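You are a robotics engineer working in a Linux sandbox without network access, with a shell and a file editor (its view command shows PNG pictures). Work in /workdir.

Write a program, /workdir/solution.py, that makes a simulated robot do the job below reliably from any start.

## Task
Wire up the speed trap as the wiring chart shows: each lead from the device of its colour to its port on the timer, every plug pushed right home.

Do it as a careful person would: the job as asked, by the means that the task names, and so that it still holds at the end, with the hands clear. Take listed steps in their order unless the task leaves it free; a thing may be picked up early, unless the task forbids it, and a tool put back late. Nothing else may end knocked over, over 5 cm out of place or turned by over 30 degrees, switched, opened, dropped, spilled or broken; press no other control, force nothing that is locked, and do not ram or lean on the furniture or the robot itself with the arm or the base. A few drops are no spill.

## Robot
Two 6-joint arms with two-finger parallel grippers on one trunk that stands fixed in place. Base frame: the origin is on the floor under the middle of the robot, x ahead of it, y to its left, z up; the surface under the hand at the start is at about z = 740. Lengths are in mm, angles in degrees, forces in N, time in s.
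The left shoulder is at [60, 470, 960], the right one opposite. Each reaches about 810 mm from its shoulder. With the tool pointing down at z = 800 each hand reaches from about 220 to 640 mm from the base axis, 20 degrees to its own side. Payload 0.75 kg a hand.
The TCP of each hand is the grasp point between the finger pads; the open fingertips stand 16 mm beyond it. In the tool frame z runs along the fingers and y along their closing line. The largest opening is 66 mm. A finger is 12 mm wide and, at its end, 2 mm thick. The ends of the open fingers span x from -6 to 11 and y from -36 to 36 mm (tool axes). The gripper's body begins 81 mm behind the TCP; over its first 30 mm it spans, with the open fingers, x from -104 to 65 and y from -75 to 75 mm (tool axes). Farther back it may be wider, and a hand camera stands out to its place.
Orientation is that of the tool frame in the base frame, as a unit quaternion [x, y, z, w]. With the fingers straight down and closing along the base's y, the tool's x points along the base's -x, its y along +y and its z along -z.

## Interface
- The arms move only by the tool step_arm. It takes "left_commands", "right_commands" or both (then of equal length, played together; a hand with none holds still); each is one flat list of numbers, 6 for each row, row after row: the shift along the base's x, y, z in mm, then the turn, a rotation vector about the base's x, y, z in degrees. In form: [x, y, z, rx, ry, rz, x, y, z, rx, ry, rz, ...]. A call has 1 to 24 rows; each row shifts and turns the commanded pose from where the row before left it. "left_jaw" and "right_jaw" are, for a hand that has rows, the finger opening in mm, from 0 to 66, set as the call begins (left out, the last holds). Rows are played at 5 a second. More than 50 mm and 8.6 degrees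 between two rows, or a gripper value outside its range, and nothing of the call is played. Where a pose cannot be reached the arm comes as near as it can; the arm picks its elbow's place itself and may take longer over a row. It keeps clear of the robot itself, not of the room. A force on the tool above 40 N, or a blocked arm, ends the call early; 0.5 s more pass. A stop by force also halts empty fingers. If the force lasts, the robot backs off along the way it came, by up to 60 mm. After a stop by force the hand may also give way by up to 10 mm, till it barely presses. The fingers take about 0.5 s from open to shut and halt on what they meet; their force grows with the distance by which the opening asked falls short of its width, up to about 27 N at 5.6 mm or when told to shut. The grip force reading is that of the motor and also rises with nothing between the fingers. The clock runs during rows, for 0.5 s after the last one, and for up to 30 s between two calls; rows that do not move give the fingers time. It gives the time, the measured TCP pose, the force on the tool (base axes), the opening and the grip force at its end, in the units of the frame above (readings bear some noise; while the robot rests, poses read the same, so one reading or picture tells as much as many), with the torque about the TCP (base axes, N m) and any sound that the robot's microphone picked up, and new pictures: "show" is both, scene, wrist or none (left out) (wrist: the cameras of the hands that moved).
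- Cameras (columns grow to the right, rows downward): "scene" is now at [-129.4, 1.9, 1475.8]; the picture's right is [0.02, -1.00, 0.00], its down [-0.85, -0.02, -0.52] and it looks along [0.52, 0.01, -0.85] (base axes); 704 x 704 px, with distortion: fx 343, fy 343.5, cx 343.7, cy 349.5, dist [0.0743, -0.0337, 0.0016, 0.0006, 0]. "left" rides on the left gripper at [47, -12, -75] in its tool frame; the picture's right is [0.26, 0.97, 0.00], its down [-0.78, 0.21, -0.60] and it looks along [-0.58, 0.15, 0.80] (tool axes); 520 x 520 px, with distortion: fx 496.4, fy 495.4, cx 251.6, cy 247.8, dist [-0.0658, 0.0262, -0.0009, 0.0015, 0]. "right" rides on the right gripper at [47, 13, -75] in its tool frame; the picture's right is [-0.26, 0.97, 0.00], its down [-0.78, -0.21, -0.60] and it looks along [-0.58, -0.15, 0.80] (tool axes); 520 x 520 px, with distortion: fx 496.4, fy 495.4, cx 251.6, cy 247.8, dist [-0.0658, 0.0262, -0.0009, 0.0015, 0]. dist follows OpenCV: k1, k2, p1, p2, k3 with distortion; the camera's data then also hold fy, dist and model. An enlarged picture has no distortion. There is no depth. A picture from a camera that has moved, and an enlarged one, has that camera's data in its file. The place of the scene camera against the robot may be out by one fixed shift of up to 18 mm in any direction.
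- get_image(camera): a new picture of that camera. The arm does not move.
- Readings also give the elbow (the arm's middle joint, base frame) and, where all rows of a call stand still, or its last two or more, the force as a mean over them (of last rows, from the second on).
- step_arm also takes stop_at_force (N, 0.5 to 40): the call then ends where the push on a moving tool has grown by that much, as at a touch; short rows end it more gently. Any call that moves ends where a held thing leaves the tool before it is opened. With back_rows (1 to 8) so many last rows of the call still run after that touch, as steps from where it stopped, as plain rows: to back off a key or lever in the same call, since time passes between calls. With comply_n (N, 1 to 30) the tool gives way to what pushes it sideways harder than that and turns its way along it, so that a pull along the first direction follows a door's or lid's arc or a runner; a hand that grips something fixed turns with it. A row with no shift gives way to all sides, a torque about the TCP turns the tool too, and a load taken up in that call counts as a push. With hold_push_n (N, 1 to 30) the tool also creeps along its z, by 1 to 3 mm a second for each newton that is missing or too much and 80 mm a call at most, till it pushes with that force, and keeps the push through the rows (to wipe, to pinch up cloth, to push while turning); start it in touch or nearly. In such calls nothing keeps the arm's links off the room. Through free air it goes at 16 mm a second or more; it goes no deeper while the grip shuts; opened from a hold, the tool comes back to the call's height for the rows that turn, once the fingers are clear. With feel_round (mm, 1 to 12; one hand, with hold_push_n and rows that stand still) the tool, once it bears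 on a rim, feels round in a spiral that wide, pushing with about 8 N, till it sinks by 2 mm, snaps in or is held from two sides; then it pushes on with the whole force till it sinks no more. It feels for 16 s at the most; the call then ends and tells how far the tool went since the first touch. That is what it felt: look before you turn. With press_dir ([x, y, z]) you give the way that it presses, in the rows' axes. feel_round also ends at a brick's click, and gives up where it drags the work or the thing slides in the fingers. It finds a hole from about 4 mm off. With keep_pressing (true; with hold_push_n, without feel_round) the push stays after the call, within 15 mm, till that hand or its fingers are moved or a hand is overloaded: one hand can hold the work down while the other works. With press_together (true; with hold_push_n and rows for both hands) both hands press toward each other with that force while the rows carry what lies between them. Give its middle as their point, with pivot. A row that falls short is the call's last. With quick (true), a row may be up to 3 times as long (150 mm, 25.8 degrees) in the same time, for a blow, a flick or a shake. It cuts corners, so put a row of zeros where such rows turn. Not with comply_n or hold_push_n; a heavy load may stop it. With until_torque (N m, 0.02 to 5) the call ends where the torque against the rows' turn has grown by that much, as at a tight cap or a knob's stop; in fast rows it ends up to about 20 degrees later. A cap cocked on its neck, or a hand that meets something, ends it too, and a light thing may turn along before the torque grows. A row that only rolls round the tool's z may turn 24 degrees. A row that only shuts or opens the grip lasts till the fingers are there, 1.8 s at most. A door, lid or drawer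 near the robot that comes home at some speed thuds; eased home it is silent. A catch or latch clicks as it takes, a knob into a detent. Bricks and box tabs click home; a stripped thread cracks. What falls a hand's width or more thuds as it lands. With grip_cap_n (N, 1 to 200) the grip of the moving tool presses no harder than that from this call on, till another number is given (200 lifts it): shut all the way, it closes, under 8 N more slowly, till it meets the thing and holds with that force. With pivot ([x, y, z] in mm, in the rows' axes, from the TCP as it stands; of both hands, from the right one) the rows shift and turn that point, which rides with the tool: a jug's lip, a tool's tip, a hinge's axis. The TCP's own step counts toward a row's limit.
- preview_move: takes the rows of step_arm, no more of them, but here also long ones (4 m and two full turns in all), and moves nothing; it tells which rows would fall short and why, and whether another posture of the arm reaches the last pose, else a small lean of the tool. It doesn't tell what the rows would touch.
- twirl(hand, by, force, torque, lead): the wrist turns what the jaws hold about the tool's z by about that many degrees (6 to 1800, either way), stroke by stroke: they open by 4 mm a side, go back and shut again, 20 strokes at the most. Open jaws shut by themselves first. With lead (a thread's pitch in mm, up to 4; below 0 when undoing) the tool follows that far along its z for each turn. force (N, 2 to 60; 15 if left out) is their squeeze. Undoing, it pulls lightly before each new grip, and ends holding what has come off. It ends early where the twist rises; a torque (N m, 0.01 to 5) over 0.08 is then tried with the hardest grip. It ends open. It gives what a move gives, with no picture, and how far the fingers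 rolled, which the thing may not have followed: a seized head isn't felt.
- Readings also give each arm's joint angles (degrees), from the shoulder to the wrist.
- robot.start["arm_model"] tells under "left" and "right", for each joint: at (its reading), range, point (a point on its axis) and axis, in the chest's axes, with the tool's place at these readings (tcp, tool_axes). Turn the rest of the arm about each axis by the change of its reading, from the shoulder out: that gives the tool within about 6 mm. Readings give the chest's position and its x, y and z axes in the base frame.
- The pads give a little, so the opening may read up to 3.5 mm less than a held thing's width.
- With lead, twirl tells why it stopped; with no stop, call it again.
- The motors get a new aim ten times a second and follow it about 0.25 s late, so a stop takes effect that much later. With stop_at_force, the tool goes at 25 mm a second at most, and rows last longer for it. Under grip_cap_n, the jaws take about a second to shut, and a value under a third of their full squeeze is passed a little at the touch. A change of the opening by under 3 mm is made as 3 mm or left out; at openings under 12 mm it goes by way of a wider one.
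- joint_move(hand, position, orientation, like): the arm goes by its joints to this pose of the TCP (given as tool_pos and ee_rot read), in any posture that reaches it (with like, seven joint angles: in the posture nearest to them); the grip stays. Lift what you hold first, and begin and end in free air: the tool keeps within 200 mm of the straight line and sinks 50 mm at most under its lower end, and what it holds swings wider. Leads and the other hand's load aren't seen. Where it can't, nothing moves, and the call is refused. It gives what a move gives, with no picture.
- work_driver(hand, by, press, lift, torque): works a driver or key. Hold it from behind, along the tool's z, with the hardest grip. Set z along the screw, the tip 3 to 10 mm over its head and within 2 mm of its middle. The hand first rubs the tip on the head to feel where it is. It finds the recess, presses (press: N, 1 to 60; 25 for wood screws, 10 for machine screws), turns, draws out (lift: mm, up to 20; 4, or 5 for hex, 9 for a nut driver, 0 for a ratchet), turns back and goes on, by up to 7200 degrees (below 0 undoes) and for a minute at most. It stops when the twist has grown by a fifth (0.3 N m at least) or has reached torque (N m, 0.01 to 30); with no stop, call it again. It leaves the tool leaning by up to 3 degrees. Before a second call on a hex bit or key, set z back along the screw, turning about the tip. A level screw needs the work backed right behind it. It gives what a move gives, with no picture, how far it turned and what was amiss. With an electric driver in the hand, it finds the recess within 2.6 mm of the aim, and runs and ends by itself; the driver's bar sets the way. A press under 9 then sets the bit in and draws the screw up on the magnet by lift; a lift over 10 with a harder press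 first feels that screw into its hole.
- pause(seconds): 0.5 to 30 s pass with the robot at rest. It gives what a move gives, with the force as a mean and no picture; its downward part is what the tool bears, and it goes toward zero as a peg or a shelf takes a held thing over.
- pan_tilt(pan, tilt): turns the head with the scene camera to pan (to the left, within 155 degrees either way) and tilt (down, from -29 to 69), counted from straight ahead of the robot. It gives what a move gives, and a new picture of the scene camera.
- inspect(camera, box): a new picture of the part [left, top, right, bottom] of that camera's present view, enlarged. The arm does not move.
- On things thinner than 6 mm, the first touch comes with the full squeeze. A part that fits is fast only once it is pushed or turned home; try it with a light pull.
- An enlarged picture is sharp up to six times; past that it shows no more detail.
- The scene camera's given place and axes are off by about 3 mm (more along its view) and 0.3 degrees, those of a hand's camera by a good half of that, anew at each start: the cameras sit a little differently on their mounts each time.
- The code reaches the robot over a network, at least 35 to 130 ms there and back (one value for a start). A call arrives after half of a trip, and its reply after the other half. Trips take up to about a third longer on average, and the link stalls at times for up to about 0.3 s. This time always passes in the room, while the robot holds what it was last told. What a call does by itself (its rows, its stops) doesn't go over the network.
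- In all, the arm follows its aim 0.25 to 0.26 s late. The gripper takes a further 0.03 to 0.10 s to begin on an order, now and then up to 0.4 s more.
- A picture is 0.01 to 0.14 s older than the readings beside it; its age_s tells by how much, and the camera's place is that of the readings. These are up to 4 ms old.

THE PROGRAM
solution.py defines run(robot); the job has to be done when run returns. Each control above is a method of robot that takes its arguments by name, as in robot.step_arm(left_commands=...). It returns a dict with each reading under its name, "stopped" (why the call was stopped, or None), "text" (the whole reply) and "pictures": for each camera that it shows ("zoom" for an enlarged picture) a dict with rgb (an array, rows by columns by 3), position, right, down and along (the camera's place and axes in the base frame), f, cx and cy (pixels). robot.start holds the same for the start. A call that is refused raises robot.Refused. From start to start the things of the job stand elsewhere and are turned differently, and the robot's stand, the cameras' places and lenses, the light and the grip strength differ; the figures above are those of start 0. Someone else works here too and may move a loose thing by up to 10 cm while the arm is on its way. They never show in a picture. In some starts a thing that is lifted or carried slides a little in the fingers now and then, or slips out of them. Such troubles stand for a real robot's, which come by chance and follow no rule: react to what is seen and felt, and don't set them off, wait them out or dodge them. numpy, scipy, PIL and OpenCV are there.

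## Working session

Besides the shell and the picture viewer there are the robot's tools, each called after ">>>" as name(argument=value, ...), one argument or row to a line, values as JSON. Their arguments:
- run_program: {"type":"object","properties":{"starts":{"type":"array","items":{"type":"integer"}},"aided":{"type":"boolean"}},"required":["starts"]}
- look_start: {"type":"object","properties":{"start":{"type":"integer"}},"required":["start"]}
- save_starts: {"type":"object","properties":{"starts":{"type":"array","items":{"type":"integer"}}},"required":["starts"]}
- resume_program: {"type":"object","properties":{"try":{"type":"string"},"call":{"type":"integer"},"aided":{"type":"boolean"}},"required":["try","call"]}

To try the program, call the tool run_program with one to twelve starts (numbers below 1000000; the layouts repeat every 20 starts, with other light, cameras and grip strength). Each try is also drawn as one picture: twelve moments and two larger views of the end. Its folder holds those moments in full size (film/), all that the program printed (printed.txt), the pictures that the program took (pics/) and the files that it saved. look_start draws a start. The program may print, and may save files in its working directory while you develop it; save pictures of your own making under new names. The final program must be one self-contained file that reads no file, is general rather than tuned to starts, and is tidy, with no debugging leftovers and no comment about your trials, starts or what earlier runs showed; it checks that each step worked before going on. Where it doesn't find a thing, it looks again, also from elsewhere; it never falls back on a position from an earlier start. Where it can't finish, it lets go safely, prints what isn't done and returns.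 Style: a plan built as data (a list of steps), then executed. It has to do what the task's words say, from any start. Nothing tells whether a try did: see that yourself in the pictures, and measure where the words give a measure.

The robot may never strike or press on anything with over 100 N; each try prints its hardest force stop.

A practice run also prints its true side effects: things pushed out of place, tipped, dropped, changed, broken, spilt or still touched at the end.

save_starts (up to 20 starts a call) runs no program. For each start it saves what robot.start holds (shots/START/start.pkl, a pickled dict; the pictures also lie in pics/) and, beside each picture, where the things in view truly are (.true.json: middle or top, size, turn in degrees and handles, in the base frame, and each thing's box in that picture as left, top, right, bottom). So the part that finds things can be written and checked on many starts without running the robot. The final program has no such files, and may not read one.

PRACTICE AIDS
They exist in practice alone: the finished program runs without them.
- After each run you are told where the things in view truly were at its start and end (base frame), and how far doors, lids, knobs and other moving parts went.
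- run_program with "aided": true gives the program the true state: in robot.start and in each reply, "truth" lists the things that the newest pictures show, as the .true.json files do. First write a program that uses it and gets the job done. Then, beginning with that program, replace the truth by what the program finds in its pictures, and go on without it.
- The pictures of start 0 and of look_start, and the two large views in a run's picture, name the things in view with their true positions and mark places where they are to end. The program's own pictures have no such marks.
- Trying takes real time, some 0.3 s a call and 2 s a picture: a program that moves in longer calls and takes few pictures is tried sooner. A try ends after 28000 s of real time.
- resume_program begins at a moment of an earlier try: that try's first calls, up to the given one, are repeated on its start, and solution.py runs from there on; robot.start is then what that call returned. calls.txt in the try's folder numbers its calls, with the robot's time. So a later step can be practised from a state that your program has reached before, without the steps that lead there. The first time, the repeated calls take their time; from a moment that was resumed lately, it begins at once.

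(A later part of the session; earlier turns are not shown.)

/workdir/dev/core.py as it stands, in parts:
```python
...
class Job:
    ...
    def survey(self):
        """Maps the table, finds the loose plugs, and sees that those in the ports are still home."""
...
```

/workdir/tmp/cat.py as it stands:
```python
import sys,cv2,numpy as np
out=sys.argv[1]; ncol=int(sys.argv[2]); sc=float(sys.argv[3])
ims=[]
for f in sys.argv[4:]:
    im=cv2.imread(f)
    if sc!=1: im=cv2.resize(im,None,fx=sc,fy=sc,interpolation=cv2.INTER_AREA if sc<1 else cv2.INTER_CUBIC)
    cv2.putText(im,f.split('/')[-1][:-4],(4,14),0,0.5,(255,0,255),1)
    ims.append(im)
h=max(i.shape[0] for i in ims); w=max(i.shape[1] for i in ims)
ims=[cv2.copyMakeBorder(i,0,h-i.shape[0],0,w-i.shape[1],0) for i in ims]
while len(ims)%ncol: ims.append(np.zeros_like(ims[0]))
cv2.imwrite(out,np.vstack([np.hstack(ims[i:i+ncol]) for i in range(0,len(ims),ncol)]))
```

>>> run_program(
  starts=[0,1,4,10],
)

```text
start 0: the program ran to its end; ended at 801 s after 549 calls; force stops 0; side effects: none; picture: runs/024_start0/film.png
truly, at the start (base frame, mm): white lead middle [321.0, 124.0, 745.0]; white plug middle [414.0, 198.0, 746.0], turned -61.0 degrees; white plug middle [436.0, 158.0, 746.0], turned -65.0 degrees; green lead middle [317.0, -17.0, 742.0]; green plug middle [439.0, -21.0, 746.0], turned -103.0 degrees; green plug middle [428.0, -66.0, 746.0], turned -103.0 degrees; yellow lead middle [302.0, 276.0, 742.0]; yellow plug middle [417.0, 313.0, 746.0], turned -83.0 degrees; yellow plug middle [423.0, 268.0, 746.0], turned -83.0 degrees; blue lead middle [301.0, -201.0, 742.0]; blue plug middle [400.0, -135.0, 746.0], turned -68.0 degrees; blue plug middle [418.0, -178.0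, 746.0], turned -68.0 degrees; red lead middle [314.0, 78.0, 742.0]; red plug middle [436.0, 86.0, 746.0], turned -97.0 degrees; red plug middle [430.0, 40.0, 746.0], turned -98.0 degrees
truly, at the end (base frame, mm): white lead middle [402.0, 188.0, 759.0]; white plug middle [491.0, 335.0, 776.0], turned -90.0 degrees; white plug middle [458.0, 4.0, 749.0], turned -147.0 degrees; green lead middle [384.0, 120.0, 759.0]; green plug middle [493.0, 201.0, 776.0], turned -90.0 degrees; green plug middle [493.0, 89.0, 776.0], turned -90.0 degrees; yellow lead middle [390.0, 156.0, 755.0]; yellow plug middle [493.0, 269.0, 776.0], turned -90.0 degrees; yellow plug middle [493.0, 47.0, 776.0], turned -90.0 degrees; blue lead middle [419.0, -50.0, 769.0]; blue plug middle [490.0, 5.0, 776.0], turned -91.0 degrees; blue plug middle [490.0, -199.0, 776.0], turned -90.0 degrees; red lead middle [376.0, 1.0, 753.0]; red plug middle [438.0, 31.0, 749.0], turned -117.0 degrees; red plug middle [493.0, -107.0, 776.0], turned -90.0 degrees; red t-shirt middle [683.0, -399.0, 772.0], its own corners (two of the hem, then the upper outer ends) [[604.0, -404.0, 741.0], [676.0, -394.0, 741.0], [732.0, -497.0, 741.0], [628.0, -322.0, 741.0]], the middle of its top edge [766.0, -421.0, 745.0], 20% lying open
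 0.0 cost 22.6 [-53.84 -26.12] yaw -42
 747.1   spot [-160. -125.] -0.06249679284272249
 753.9   learn 5 [ 0.33 -0.34 -0.22 -0.57  1.96 -1.03 16.53  0.81 -7.33]
SETBACK the red plug is no longer where it was seen
 760.2 SURVEY d079 home 8 {'timer RESET': (np.float64(-0.5), 0.7), 'FINISH': (np.float64(-0.3), 0.5), 'START': (np.float64(-0.4), 0.49), 'timer START': (np.float64(-0.4), 0.72), 'timer OUT': (np.float64(-0.3), 0.55), 'RESET': (np.float64(-0.4), 0.53), 'DISPLAY': (np.float64(-0.4), 0.55), 'POWER': (np.float64(-0.4), 0.85)} {'w': [0.47], 'r': [0.41]}
 760.2 MOVE relay red timer FINISH left tilt 18 roll 0.0 cost 22.9 [-53.84 -26.15] yaw -43
 760.2   spot [-160. -125.] -0.06249679284272249
 767.4   learn 5 [ 0.33 -0.34 -0.22 -0.58  1.96 -1.03 16.49  0.79 -7.38]
SETBACK the red plug is no longer where it was seen
 773.6 SURVEY d080 home 8 {'timer RESET': (np.float64(-0.0), 0.71), 'FINISH': (np.float64(-0.3), 0.51), 'START': (np.float64(-0.4), 0.49), 'timer START': (np.float64(-0.4), 0.73), 'timer OUT': (np.float64(-0.3), 0.56), 'RESET': (np.float64(-0.4), 0.53), 'DISPLAY': (np.float64(-0.4), 0.55), 'POWER': (np.float64(-0.4), 0.85)} {'w': [0.47], 'r': [0.4]}
 773.6 MOVE relay red timer FINISH left tilt 18 roll 0.0 cost 22.7 [-53.93 -26.11] yaw -43
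 773.6   spot [-160. -125.] -0.06249679284272249
 780.8   learn 5 [ 0.33 -0.34 -0.22 -0.58  1.95 -1.03 16.46  0.78 -7.41]
SETBACK the red plug is no longer where it was seen
 787.3 SURVEY d081 home 8 {'timer RESET': (np.float64(-0.5), 0.7), 'FINISH': (np.float64(0.2), 0.5), 'START': (np.float64(0.1), 0.49), 'timer START': (np.float64(-0.4), 0.73), 'timer OUT': (np.float64(-0.3), 0.57), 'RESET': (np.float64(-0.4), 0.53), 'DISPLAY': (np.float64(0.2), 0.55), 'POWER': (np.float64(-0.4), 0.85)} {'w': [0.47], 'r': [0.4]}
 787.3 MOVE relay red timer FINISH left tilt 18 roll 0.0 cost 23.0 [-53.84 -26.21] yaw -43
 787.3   spot [-160. -125.] -0.06249679284272249
 794.1   learn 5 [ 0.32 -0.33 -0.23 -0.58  1.96 -1.03 16.37  0.74 -7.49]
SETBACK the red plug is no longer where it was seen
 800.5 SURVEY d082 home 8 {'timer RESET': (np.float64(-0.0), 0.69), 'FINISH': (np.float64(0.2), 0.5), 'START': (np.float64(-0.4), 0.49), 'timer START': (np.float64(-0.0), 0.74), 'timer OUT': (np.float64(-0.3), 0.55), 'RESET': (np.float64(-0.4), 0.53), 'DISPLAY': (np.float64(0.2), 0.55), 'POWER': (np.float64(-0.4), 0.85)} {'w': [0.47], 'r': [0.41]}
not done: ['timer DC IN', 'timer FINISH']








































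end t=800

start 1: the program ran to its end; ended at 605 s after 428 calls; force stops 0; side effects: none; picture: runs/024_start1/film.png
truly, at the start (base frame, mm): white lead middle [344.0, 193.0, 742.0]; white plug middle [460.0, 217.0, 746.0], turned -90.0 degrees; white plug middle [461.0, 171.0, 746.0], turned -90.0 degrees; green lead middle [318.0, -48.0, 743.0]; green plug middle [431.0, 4.0, 746.0], turned -73.0 degrees; green plug middle [432.0, -36.0, 746.0], turned -73.0 degrees; yellow lead middle [354.0, 260.0, 742.0]; yellow plug middle [466.0, 308.0, 746.0], turned -78.0 degrees; yellow plug middle [475.0, 263.0, 746.0], turned -78.0 degrees; blue lead middle [377.0, -97.0, 744.0]; blue plug middle [494.0, -87.0, 746.0], turned -94.0 degrees; blue plug middle [492.0, -132.0, 746.0], turned -98.0 degrees; red lead middle [361.0, 82.0, 742.0]; red plug middle [483.0, 89.0, 746.0], turned -98.0 degrees; red plug middle [476.0, 43.0, 746.0], turned -98.0 degrees
truly, at the end (base frame, mm): white lead middle [440.0, 264.0, 761.0]; white plug middle [541.0, 385.0, 776.0], turned -90.0 degrees; white plug middle [541.0, 181.0, 776.0], turned -90.0 degrees; green lead middle [457.0, 56.0, 758.0]; green plug middle [543.0, 139.0, 776.0], turned -90.0 degrees; green plug middle [371.0, 111.0, 747.0], turned 53.0 degrees; yellow lead middle [442.0, 220.0, 761.0]; yellow plug middle [543.0, 319.0, 776.0], turned -90.0 degrees; yellow plug middle [543.0, 97.0, 776.0], turned -91.0 degrees; blue lead middle [437.0, -72.0, 751.0]; blue plug middle [538.0, -74.0, 746.0], turned -136.0 degrees; blue plug middle [540.0, -149.0, 776.0], turned -90.0 degrees; red lead middle [425.0, 49.0, 751.0]; red plug middle [542.0, 13.0, 776.0], turned -89.0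 degrees; red plug middle [513.0, 28.0, 746.0], turned -76.0 degrees
3), 0.8), 'timer FINISH': (np.float64(-0.4), 0.74), 'timer RESET': (np.float64(-0.6), 0.78), 'timer START': (np.float64(-0.4), 0.74), 'DISPLAY': (np.float64(-0.2), 0.53), 'RESET': (np.float64(-0.2), 0.48)} {'g': [0.51], 'b': [0.68], 'r': [0.56]}
 547.6 MOVE relay red FINISH left tilt 26 roll 0.0 cost 9.5 [-44.93 -70.1 ] yaw 8
 547.6   spot [-100. -174.] -23.783233915216172
 555.3   learn 4 [-0.82 -0.16  0.33  1.79 -0.43 -2.35 -3.85 10.65  0.09]
SETBACK the red plug is no longer where it was seen
 562.0 SURVEY d060 home 7 {'timer DC IN': (np.float64(-0.6), 0.77), 'POWER': (np.float64(-0.3), 0.8), 'timer FINISH': (np.float64(-0.5), 0.75), 'timer RESET': (np.float64(-0.6), 0.78), 'timer START': (np.float64(-0.3), 0.74), 'DISPLAY': (np.float64(-0.2), 0.53), 'RESET': (np.float64(0.3), 0.46)} {'g': [0.5], 'b': [0.68], 'r': [0.55]}
 562.0 MOVE relay red FINISH left tilt 26 roll 0.0 cost 9.6 [-44.92 -70.12] yaw 8
 562.0   spot [-100. -174.] -23.783233915216172
 569.4   learn 4 [-0.83 -0.15  0.31  1.8  -0.43 -2.36 -3.98 10.67  0.11]
 569.4   hover d061 Grip(back=18, gaps=(6.5, 5), cost=16.06635284423828) clear 0.49 z 4.8 moved [1.38 0.27]
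 575.1   down [ 4.46 -0.15 10.21 -0.47 -1.12  0.15] [-0.2  1.6  8.1]
 577.7   width 2.1
SETBACK the left hand does not hold the plug
 583.6 SURVEY d062 home 7 {'timer DC IN': (np.float64(-0.6), 0.77), 'POWER': (np.float64(-0.3), 0.8), 'timer FINISH': (np.float64(0.7), 0.77), 'timer RESET': (np.float64(-0.6), 0.77), 'timer START': (np.float64(-0.4), 0.74), 'DISPLAY': (np.float64(-0.2), 0.53), 'RESET': (np.float64(-0.2), 0.47)} {'g': [0.56], 'b': [0.69], 'r': [0.52]}
 583.6 MOVE relay red FINISH left tilt 26 roll 0.0 cost 9.2 [-35.17 -64.77] yaw 13
 583.6   spot [-100. -174.] -23.783233915216172
 591.1   learn 5 [-0.83 -0.13  0.3   1.81 -0.43 -2.38 -4.02 10.7   0.18]
 591.1   hover d063 Grip(back=4, gaps=(6.5, 3.8), cost=11.111690521240234) clear 0.45 z 5.2 moved [ 0.87 -0.3 ]
 596.8   down [ 1.25 -3.34 14.2  -0.23 -0.95 -0.38] [-14.1  14.8  16.3]
 599.4   width 0.0
SETBACK the left hand does not hold the plug
 605.1 SURVEY d064 home 7 {'timer DC IN': (np.float64(-0.6), 0.77), 'POWER': (np.float64(-0.3), 0.79), 'timer FINISH': (np.float64(0.3), 0.76), 'timer RESET': (np.float64(-0.6), 0.77), 'timer START': (np.float64(-0.4), 0.75), 'DISPLAY': (np.float64(0.6), 0.53), 'RESET': (np.float64(-0.3), 0.48)} {'g': [0.58], 'b': [0.68], 'r': [0.52]}
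not done: ['START', 'timer OUT', 'FINISH']








































end t=605

start 4: the program ran to its end; ended at 1184 s after 754 calls; force stops 0; side effects: none; picture: runs/024_start4/film.png
truly, at the start (base frame, mm): white lead middle [302.0, 183.0, 742.0]; white plug middle [412.0, 235.0, 746.0], turned -74.0 degrees; white plug middle [418.0, 188.0, 746.0], turned -77.0 degrees; green lead middle [291.0, 46.0, 742.0]; green plug middle [413.0, 49.0, 746.0], turned -100.0 degrees; green plug middle [405.0, 3.0, 746.0], turned -100.0 degrees; yellow lead middle [326.0, 399.0, 742.0]; yellow plug middle [445.0, 374.0, 746.0], turned -113.0 degrees; yellow plug middle [427.0, 331.0, 746.0], turned -113.0 degrees; blue lead middle [294.0, -86.0, 742.0]; blue plug middle [412.0, -66.0, 746.0], turned -92.0 degrees; blue plug middle [410.0, -112.0, 746.0], turned -92.0 degrees; red lead middle [276.0, 76.0, 746.0]; red plug middle [383.0, 127.0, 746.0], turned 119.0 degrees; red plug middle [392.0, 77.0, 746.0], turned 87.0 degrees
truly, at the end (base frame, mm): white lead middle [390.0, 270.0, 760.0]; white plug middle [491.0, 385.0, 776.0], turned -90.0 degrees; white plug middle [491.0, 181.0, 776.0], turned -90.0 degrees; green lead middle [456.0, 26.0, 769.0]; green plug middle [480.0, 27.0, 746.0], turned -74.0 degrees; green plug middle [493.0, 139.0, 776.0], turned -89.0 degrees; yellow lead middle [391.0, 224.0, 761.0]; yellow plug middle [493.0, 319.0, 776.0], turned -90.0 degrees; yellow plug middle [493.0, 97.0, 776.0], turned -90.0 degrees; blue lead middle [394.0, -64.0, 763.0]; blue plug middle [490.0, 55.0, 776.0], turned -90.0 degrees; blue plug middle [491.0, -149.0, 776.0], turned -90.0 degrees; red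 lead middle [384.0, -41.0, 760.0]; red plug middle [489.0, 13.0, 776.0], turned -90.0 degrees; red plug middle [493.0, -57.0, 776.0], turned -90.0 degrees; red t-shirt middle [683.0, -348.0, 772.0], its own corners (two of the hem, then the upper outer ends) [[604.0, -353.0, 741.0], [676.0, -344.0, 741.0], [733.0, -447.0, 741.0], [628.0, -272.0, 741.0]], the middle of its top edge [767.0, -370.0, 745.0], 20% lying open
t tilt 18 roll 0.0 cost 7.4 [-14.5  -67.08] yaw 16
1132.8   spot [-85. -18.] 0.010278924334230057
1138.8   learn 3 [  1.25   0.23  -0.13  -3.99   0.73   0.64   5.76 -16.46  -2.  ]
SETBACK the green plug is no longer where it was seen
1145.7 SURVEY d095 home 8 {'timer OUT': (np.float64(-0.5), 0.65), 'timer RESET': (np.float64(-0.5), 0.7), 'DISPLAY': (np.float64(-0.4), 0.56), 'timer DC IN': (np.float64(-0.5), 0.81), 'POWER': (np.float64(-0.3), 0.85), 'timer START': (np.float64(0.1), 0.79), 'FINISH': (np.float64(-0.5), 0.5), 'RESET': (np.float64(-0.3), 0.52)} {'g': [0.56]}
1145.7 MOVE relay green START left tilt 18 roll 0.0 cost 7.3 [-14.44 -66.98] yaw 16
1145.7   spot [-85. -18.] 0.010278924334230057
1151.7   learn 3 [  1.25   0.24  -0.13  -3.99   0.73   0.63   5.74 -16.47  -1.99]
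SETBACK the green plug is no longer where it was seen
1158.6 SURVEY d096 home 8 {'timer OUT': (np.float64(-0.5), 0.65), 'timer RESET': (np.float64(-0.5), 0.69), 'DISPLAY': (np.float64(-0.5), 0.55), 'timer DC IN': (np.float64(-0.5), 0.81), 'POWER': (np.float64(-0.3), 0.85), 'timer START': (np.float64(-0.4), 0.79), 'FINISH': (np.float64(-0.5), 0.49), 'RESET': (np.float64(-0.3), 0.52)} {'g': [0.56]}
1158.6 MOVE relay green START left tilt 18 roll 0.0 cost 7.4 [-14.45 -67.06] yaw 16
1158.6   spot [-85. -18.] 0.010278924334230057
1164.5   learn 3 [  1.25   0.24  -0.13  -3.99   0.72   0.63   5.75 -16.46  -1.95]
SETBACK the green plug is no longer where it was seen
1171.3 SURVEY d097 home 8 {'timer OUT': (np.float64(-0.5), 0.63), 'timer RESET': (np.float64(-0.5), 0.69), 'DISPLAY': (np.float64(-0.5), 0.56), 'timer DC IN': (np.float64(-0.5), 0.81), 'POWER': (np.float64(-0.3), 0.84), 'timer START': (np.float64(-0.4), 0.79), 'FINISH': (np.float64(-0.5), 0.49), 'RESET': (np.float64(0.1), 0.53)} {'g': [0.59]}
1171.3 MOVE relay green START left tilt 18 roll 0.0 cost 7.1 [-14.45 -67.  ] yaw 16
1171.3   spot [-85. -18.] 0.010278924334230057
1177.3   learn 3 [  1.25   0.24  -0.14  -3.99   0.73   0.63   5.74 -16.45  -1.98]
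SETBACK the green plug is no longer where it was seen
1184.2 SURVEY d098 home 8 {'timer OUT': (np.float64(-0.5), 0.61), 'timer RESET': (np.float64(-0.5), 0.69), 'DISPLAY': (np.float64(-0.4), 0.55), 'timer DC IN': (np.float64(-0.5), 0.81), 'POWER': (np.float64(-0.3), 0.84), 'timer START': (np.float64(-0.4), 0.77), 'FINISH': (np.float64(-0.0), 0.5), 'RESET': (np.float64(0.1), 0.51)} {'g': [0.58]}
not done: ['START', 'timer FINISH']








































end t=1184

start 10: the program ran to its end; ended at 634 s after 417 calls; force stops 0; side effects: none; picture: runs/024_start10/film.png
truly, at the start (base frame, mm): white lead middle [289.0, 177.0, 742.0]; white plug middle [405.0, 206.0, 746.0], turned -87.0 degrees; white plug middle [407.0, 160.0, 746.0], turned -87.0 degrees; green lead middle [331.0, -56.0, 743.0]; green plug middle [446.0, -67.0, 746.0], turned -110.0 degrees; green plug middle [444.0, -113.0, 746.0], turned -108.0 degrees; yellow lead middle [337.0, 311.0, 742.0]; yellow plug middle [458.0, 309.0, 746.0], turned -102.0 degrees; yellow plug middle [449.0, 264.0, 746.0], turned -102.0 degrees; blue lead middle [265.0, -174.0, 742.0]; blue plug middle [372.0, -121.0, 746.0], turned -75.0 degrees; blue plug middle [384.0, -166.0, 746.0], turned -75.0 degrees; red lead middle [304.0, 4.0, 743.0]; red plug middle [428.0, 36.0, 746.0], turned -85.0 degrees; red plug middle [416.0, -3.0, 746.0], turned -79.0 degrees
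truly, at the end (base frame, mm): white lead middle [386.0, 230.0, 757.0]; white plug middle [491.0, 335.0, 776.0], turned -90.0 degrees; white plug middle [491.0, 131.0, 776.0], turned -90.0 degrees; green lead middle [410.0, 88.0, 755.0]; green plug middle [467.0, -52.0, 746.0], turned -159.0 degrees; green plug middle [493.0, 201.0, 776.0], turned -89.0 degrees; yellow lead middle [399.0, 167.0, 755.0]; yellow plug middle [485.0, 324.0, 746.0], turned -39.0 degrees; yellow plug middle [493.0, 47.0, 776.0], turned -90.0 degrees; blue lead middle [386.0, -96.0, 759.0]; blue plug middle [490.0, 5.0, 776.0], turned -90.0 degrees; blue plug middle [491.0, -199.0, 776.0], turned -90.0 degrees; red lead middle [403.0, -16.0, 764.0]; red plug middle [493.0, -37.0, 776.0], turned -90.0 degrees; red plug middle [493.0, -107.0, 776.0], turned -90.0 degrees; red t-shirt middle [683.0, -398.0, 772.0], its own corners (two of the hem, then the upper outer ends) [[604.0, -403.0, 741.0], [676.0, -394.0, 741.0], [733.0, -497.0, 741.0], [628.0, -322.0, 741.0]], the middle of its top edge [767.0, -420.0, 745.0], 20% lying open
  0.56  2.88  4.4   6.12  5.46]
 580.0   hover d056 Grip(back=18, gaps=(6.5, 6.5), cost=0.0) clear 0.79 z 5.0 moved [0.86 1.09]
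 585.7   down [-0.64 -1.19  0.86 -0.29  0.1  -0.15] [ 0.2 -0.5  1.8]
 588.4   width 10.7
 597.0   learn 4 [ 1.78  0.4  -0.66 -4.51 -0.46 -3.86 -0.04  8.54  3.22]
 600.0   approach (-21, -18) [-18.5   -1.25   0.91] [-0.17 -0.13  0.3 ] [-5.   4.6  0.5]
 600.0   measure d057 n 1 q [0.56, 0.49] sup [0.72 0.97 0.   0.79 0.82 0.63] moved [ 1.64  0.37 -0.13 -0.1  -1.68 -0.66] tip [-16.86  -1.04   1.18] [-0.28 -1.81 -0.36] anch [-0.01  0.07 -0.01] [ 0.26 -0.06  0.17]
 603.1   approach (-14, -11) [-12.3   -0.31   0.75] [-0.09  0.01  0.  ] [-4.7  3.6  1.1]
 603.1   measure d058 n 1 q [0.58, 0.48] sup [0.71 0.98 0.   0.8  0.85 0.61] moved [ 0.07 -0.34  0.26 -0.04 -0.29  0.02] tip [-12.23  -0.65   1.08] [-0.13 -0.28  0.02] anch [ 0.11 -0.28  0.11] [0.3  0.1  0.51]
 608.3   approach (-7, -4, -1.5) [-2.23 -0.32 -0.38] [-0.05 -0.05  0.22] [-4.3  4.8  1.5]
 610.1   approach (3,) [ 2.35  0.01 -0.01] [ 0.   -0.02  0.14] [-4.3  5.5  0.6]
 612.0   push 3 [3.72 0.03 0.14] [0.12 0.06 0.12] [-6.9  4.1 -1.5] 10.7
 613.8   push 6 [7.59 0.23 0.74] [ 0.04 -0.63  0.01] [-4.  -1.4 -1.3] 10.7
 615.5   push 8 [9.23 0.36 0.43] [ 0.59 -0.41 -0.11] [-13.8   6.8   0.9] 10.7
 615.5   measure d059 n 1 q [] sup [0.73 0.89 0.   0.76 0.8  0.  ] moved [ 0.39  0.06 -0.83  0.15  0.93 -0.07] tip [ 9.63  0.4  -0.62] [ 0.74  0.52 -0.19] anch [ 0.11 -0.28  0.11] [0.3  0.1  0.51]
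 617.6   push 11 [11.12  0.26 -0.48] [0.38 0.1  0.51] [-13.4   0.7   1.1] 10.7
 619.5   push 14 [15.25  0.63 -0.03] [ 0.37 -0.5  -0.3 ] [-16.3   1.6  -0.8] 10.4
 621.6   push 17 [15.4   0.52 -0.13] [ 0.8  -0.3  -0.33] [-24.6   6.8   0.5] 10.7
 623.0   push 19 [15.7   0.18 -0.35] [ 0.95 -0.26 -0.44] [-27.    6.5   0.1] 10.7
 623.0   measure d060 n 1 q [] sup [0.72 0.82 0.   0.77 0.69 0.  ] moved [-0.09  0.46 -0.48  0.15  0.82  1.25] tip [15.61  0.94 -1.03] [1.1  0.57 0.8 ] anch [ 0.11 -0.28  0.11] [0.3  0.1  0.51]
 627.3   gap d061 -0.7231867602677454 [[0.79 0.85 0.  ]]
 633.3 SURVEY d062 home 8 {'timer OUT': (np.float64(0.1), 0.6), 'timer RESET': (np.float64(-0.5), 0.56), 'START': (np.float64(-0.4), 0.52), 'timer DC IN': (np.float64(-0.5), 0.78), 'FINISH': (np.float64(0.2), 0.51), 'DISPLAY': (np.float64(-0.4), 0.55), 'timer FINISH': (np.float64(-0.1), 0.67), 'POWER': (np.float64(-0.3), 0.81)} {'g': [0.6], 'y': [0.75]}
not done: ['timer START', 'RESET']








































end t=633
```

```bash
cd /workdir; cat > tmp/sv.sh <<'E'
#!/bin/bash
# sv.sh rundir [ncol scale first last]
python3 /workdir/tmp/cat.py /workdir/tmp/a.png ${2:-3} ${3:-0.65} $(ls $1/d*survey.jpg | sed -n "${4:-1},${5:-15}p")
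E
cat > tmp/lg.sh <<'E'
#!/bin/bash
grep -E "MOVE|SETBACK|!!|AGAIN|not done|hover| gap |width|Error|Trace" $1/printed.txt | cut -c1-${2:-150}
E
chmod +x tmp/*.sh; tmp/sv.sh runs/024_start0 3 0.65 1 15; tmp/lg.sh runs/024_start0 | head -70
```

```text
  17.9 MOVE plug blue DISPLAY right tilt 18 roll 0 cost 0.0 [ -74.72 -219.19] yaw 22
  27.0   hover d002 Grip(back=18, gaps=(6.5, 6.5), cost=0.0) clear 0.68 z 4.6 moved [0.4  0.04]
  35.2   width 16.9
  71.4   gap d007 -1.5403128466515605 [[0.83 0.61 0.  ]]
  77.5 MOVE plug white timer DC IN left tilt 18 roll 0 cost 0.0 [-57.49 116.85] yaw 25
  85.3   hover d009 Grip(back=18, gaps=(6.5, 6.5), cost=0.0) clear 0.82 z 5.4 moved [ 0.29 -0.23]
  93.6   width 10.5
 147.2   gap d014 -1.2339103365560546 [[0.56 0.85 0.  ]]
 153.3 MOVE relay red FINISH left tilt 18 roll 0.0 cost 2.7 [-64.54  -8.56] yaw -8
 161.9   hover d016 Grip(back=18, gaps=(6.5, 6.5), cost=0.0) clear 0.66 z 4.7 moved [0.93 0.04]
 170.2   width 10.8
 183.4 MOVE plug red FINISH right tilt 18 roll 0 cost 0.7 [-188.25 -139.29] yaw -30
 191.6   hover d018 Grip(back=18, gaps=(6.5, 6.5), cost=0.0) clear 0.73 z 4.5 moved [0.2  0.64]
 199.2   width 10.5
 235.9   gap d023 -0.8623207779714512 [[0.84 0.68 0.  ]]
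 241.7 MOVE plug yellow timer RESET left tilt 18 roll 0 cost 1.1 [-71.64 221.7 ] yaw 7
 248.3   hover d025 Grip(back=18, gaps=(6.5, 6.5), cost=0.0) clear 0.79 z 5.1 moved [0.31 0.26]
 256.2   width 10.8
 295.2   gap d030 -0.28015187396435354 [[0.8 0.9 0. ]]
 301.3 MOVE plug yellow RESET left tilt 12 roll 0 cost 0.2 [-82.74 271.19] yaw 58
 309.3   hover d032 Grip(back=18, gaps=(6.5, 6.5), cost=0.0) clear 0.79 z 5.2 moved [ 0.92 -0.74]
 316.6   width 10.6
 402.5   gap d043 -0.7806163520792636 [[0.79 0.64 0.  ]]
 408.6 MOVE plug white POWER left tilt 12 roll 0 cost 0.4 [-75.79 164.92] yaw 33
 415.5   hover d045 Grip(back=18, gaps=(6.5, 6.5), cost=0.0) clear 0.78 z 5.3 moved [ 0.63 -0.17]
 423.4   width 10.6
 458.5   gap d050 -0.3368167178877603 [[0.79 0.82 0.  ]]
 464.6 MOVE plug green START left tilt 18 roll 0 cost 0.0 [-55.76 -71.04] yaw -13
 471.0   hover d052 Grip(back=18, gaps=(6.5, 6.5), cost=0.0) clear 0.66 z 4.9 moved [0.63 0.13]
 479.0   width 10.6
 518.7   gap d057 -1.6521479249193114 [[0.81 0.65 0.  ]]
 525.0 MOVE plug blue timer OUT right tilt 25 roll 0 cost 1.2 [ -91.66 -176.53] yaw 19
 531.1   hover d059 Grip(back=18, gaps=(6.5, 6.5), cost=0.0) clear 0.69 z 4.7 moved [ 0.38 -0.46]
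 539.0   width 16.9
 578.1   gap d064 -1.0240449949421906 [[0.82 0.92 0.  ]]
 584.4 MOVE relay red timer FINISH left tilt 18 roll 0.0 cost 15.9 [-33.18  84.82] yaw -13
 590.8   hover d066 Grip(back=7, gaps=(6.5, 6.5), cost=36.54515838623047) clear 0.40 z 5.7 moved [-0.01 -0.37]
 598.9   width 10.6
 610.9 MOVE plug white timer DC IN left tilt 18 roll 0 cost 0.1 [-58.96 -58.26] yaw -73
SETBACK the white plug is no longer where it was seen
 625.5 MOVE plug white timer DC IN left tilt 18 roll 0 cost 0.1 [-58.65 -58.28] yaw -72
SETBACK the white plug is no longer where it was seen
 639.9 MOVE plug green timer START left tilt 25 roll 0 cost 2.2 [ -54.68 -142.91] yaw -71
 647.8   hover d070 Grip(back=18, gaps=(6.5, 6.5), cost=0.0) clear 0.67 z 4.8 moved [1.05 0.62]
 656.0   width 10.4
 713.1   gap d075 -1.814739992437046 [[0.82 0.91 0.  ]]
 718.9 MOVE relay white timer DC IN left tilt 18 roll 0.0 cost 9.8 [-41.31 -53.54] yaw -67
SETBACK the white plug is no longer where it was seen
 733.0 MOVE relay white timer DC IN left tilt 18 roll 0.0 cost 9.8 [-41.34 -53.51] yaw -67
SETBACK the white plug is no longer where it was seen
 747.1 MOVE relay red timer FINISH left tilt 18 roll 0.0 cost 22.6 [-53.84 -26.12] yaw -42
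SETBACK the red plug is no longer where it was seen
 760.2 MOVE relay red timer FINISH left tilt 18 roll 0.0 cost 22.9 [-53.84 -26.15] yaw -43
SETBACK the red plug is no longer where it was seen
 773.6 MOVE relay red timer FINISH left tilt 18 roll 0.0 cost 22.7 [-53.93 -26.11] yaw -43
SETBACK the red plug is no longer where it was seen
 787.3 MOVE relay red timer FINISH left tilt 18 roll 0.0 cost 23.0 [-53.84 -26.21] yaw -43
SETBACK the red plug is no longer where it was seen
not done: ['timer DC IN', 'timer FINISH']
```

View /workdir/tmp/a.png

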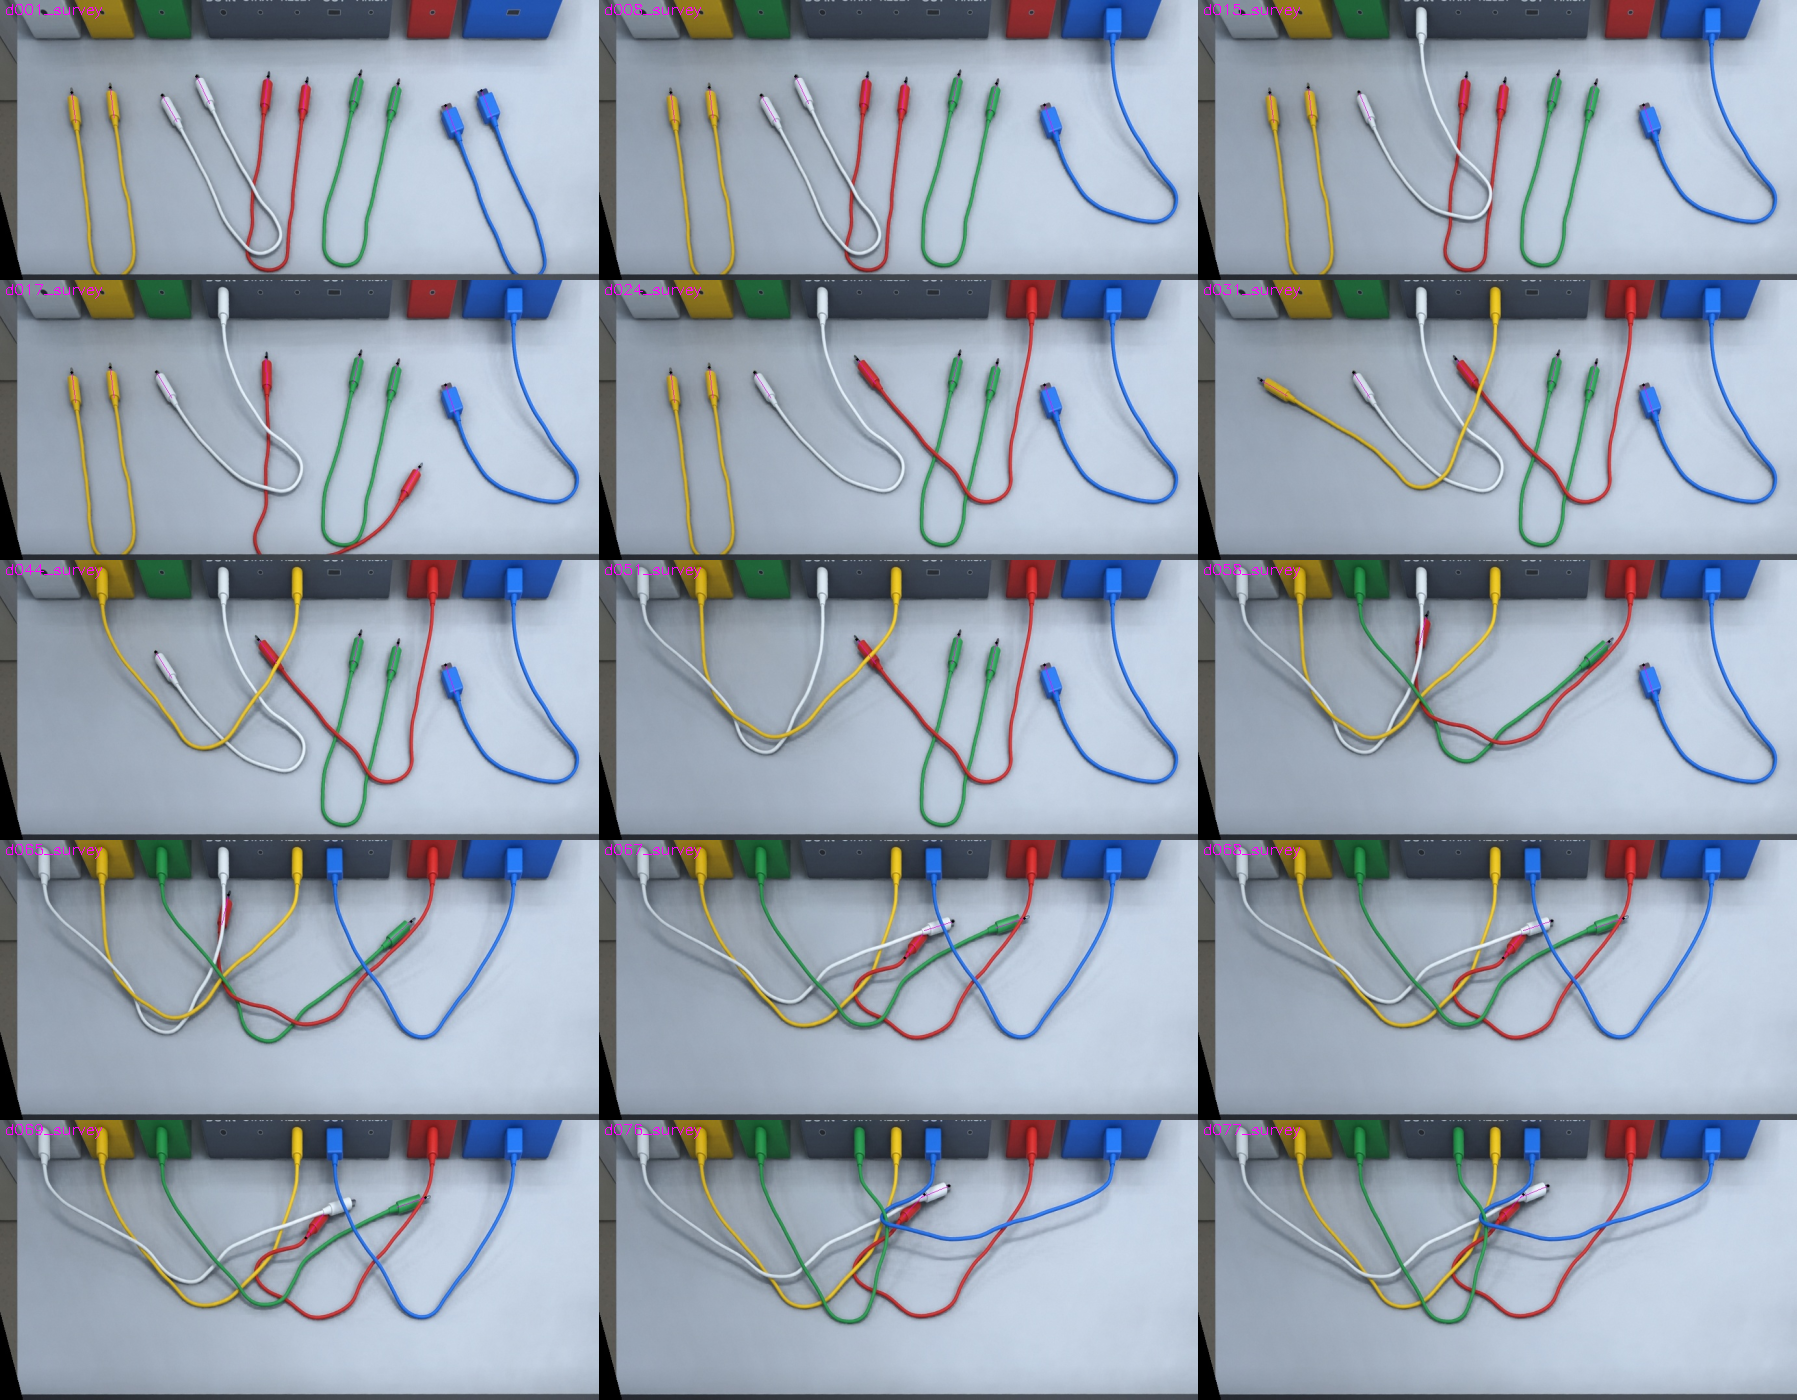

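```bash
cd /workdir; tmp/sv.sh runs/024_start1 3 0.6 1 15; cp tmp/a.png tmp/b.png; tmp/lg.sh runs/024_start1 110 | grep -v -E "width|gap" | head -50; tmp/sv.sh runs/024_start10 3 0.6 1 12;  tmp/lg.sh runs/024_start10 110 | grep -E "MOVE|SETB"
```

```text
  17.6 MOVE plug blue DISPLAY right tilt 18 roll 0 cost 0.1 [ -49.4  -230.92] yaw -8
 111.3 MOVE plug yellow RESET left tilt 18 roll 0 cost 0.2 [-78.88 212.54] yaw 13
 166.5 MOVE plug white POWER left tilt 12 roll 0 cost 0.2 [-81.89 119.74] yaw 1
 235.7 MOVE plug white timer DC IN left tilt 18 roll 0 cost 0.0 [-82.12  65.45] yaw -45
 290.7 MOVE relay green timer START right tilt 18 roll 0.0 cost 2.0 [-112.5  -130.79] yaw 34
 318.5 MOVE relay green timer START right tilt 18 roll 0.0 cost 2.0 [-116.34  -85.62] yaw 33
 348.2 MOVE plug green timer START left tilt 25 roll 0 cost 0.3 [-110.76 -146.79] yaw -8
 405.9 MOVE plug red timer FINISH left tilt 25 roll -10 cost 3.7 [-62.8  -10.25] yaw -11
 463.6 MOVE plug yellow timer RESET left tilt 18 roll 0 cost 1.5 [-48.72 151.26] yaw -6
 519.5 MOVE relay red FINISH left tilt 26 roll 0.0 cost 9.4 [-44.93 -70.12] yaw 8
SETBACK the red plug is no longer where it was seen
 533.6 MOVE relay red FINISH left tilt 26 roll 0.0 cost 9.6 [-44.92 -70.11] yaw 8
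SETBACK the red plug is no longer where it was seen
 547.6 MOVE relay red FINISH left tilt 26 roll 0.0 cost 9.5 [-44.93 -70.1 ] yaw 8
SETBACK the red plug is no longer where it was seen
 562.0 MOVE relay red FINISH left tilt 26 roll 0.0 cost 9.6 [-44.92 -70.12] yaw 8
SETBACK the left hand does not hold the plug
 583.6 MOVE relay red FINISH left tilt 26 roll 0.0 cost 9.2 [-35.17 -64.77] yaw 13
SETBACK the left hand does not hold the plug
not done: ['START', 'timer OUT', 'FINISH']
  17.4 MOVE plug white timer DC IN left tilt 18 roll 0 cost 0.0 [-84.86 112.43] yaw 3
  96.1 MOVE plug blue DISPLAY right tilt 18 roll 0 cost 0.0 [-107.77 -208.68] yaw 15
 154.2 MOVE relay green timer START right tilt 18 roll 0.0 cost 2.0 [ -51.46 -163.34] yaw -18
 187.1 MOVE plug red FINISH right tilt 18 roll 0 cost 1.2 [-77.7  -48.15] yaw 12
 271.3 MOVE plug blue timer OUT right tilt 25 roll 0 cost 1.5 [-119.44 -162.11] yaw 20
 353.9 MOVE plug red timer FINISH right tilt 18 roll 0 cost 2.0 [-67.01  -7.18] yaw 10
 456.7 MOVE plug white POWER left tilt 12 roll 0 cost 2.1 [-78.52 170.71] yaw 18
 515.9 MOVE plug green START left tilt 18 roll 0 cost 0.0 [-101.05   33.25] yaw 71
 574.4 MOVE plug yellow timer RESET left tilt 18 roll 0 cost 0.4 [-45.69 213.45] yaw -11
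```

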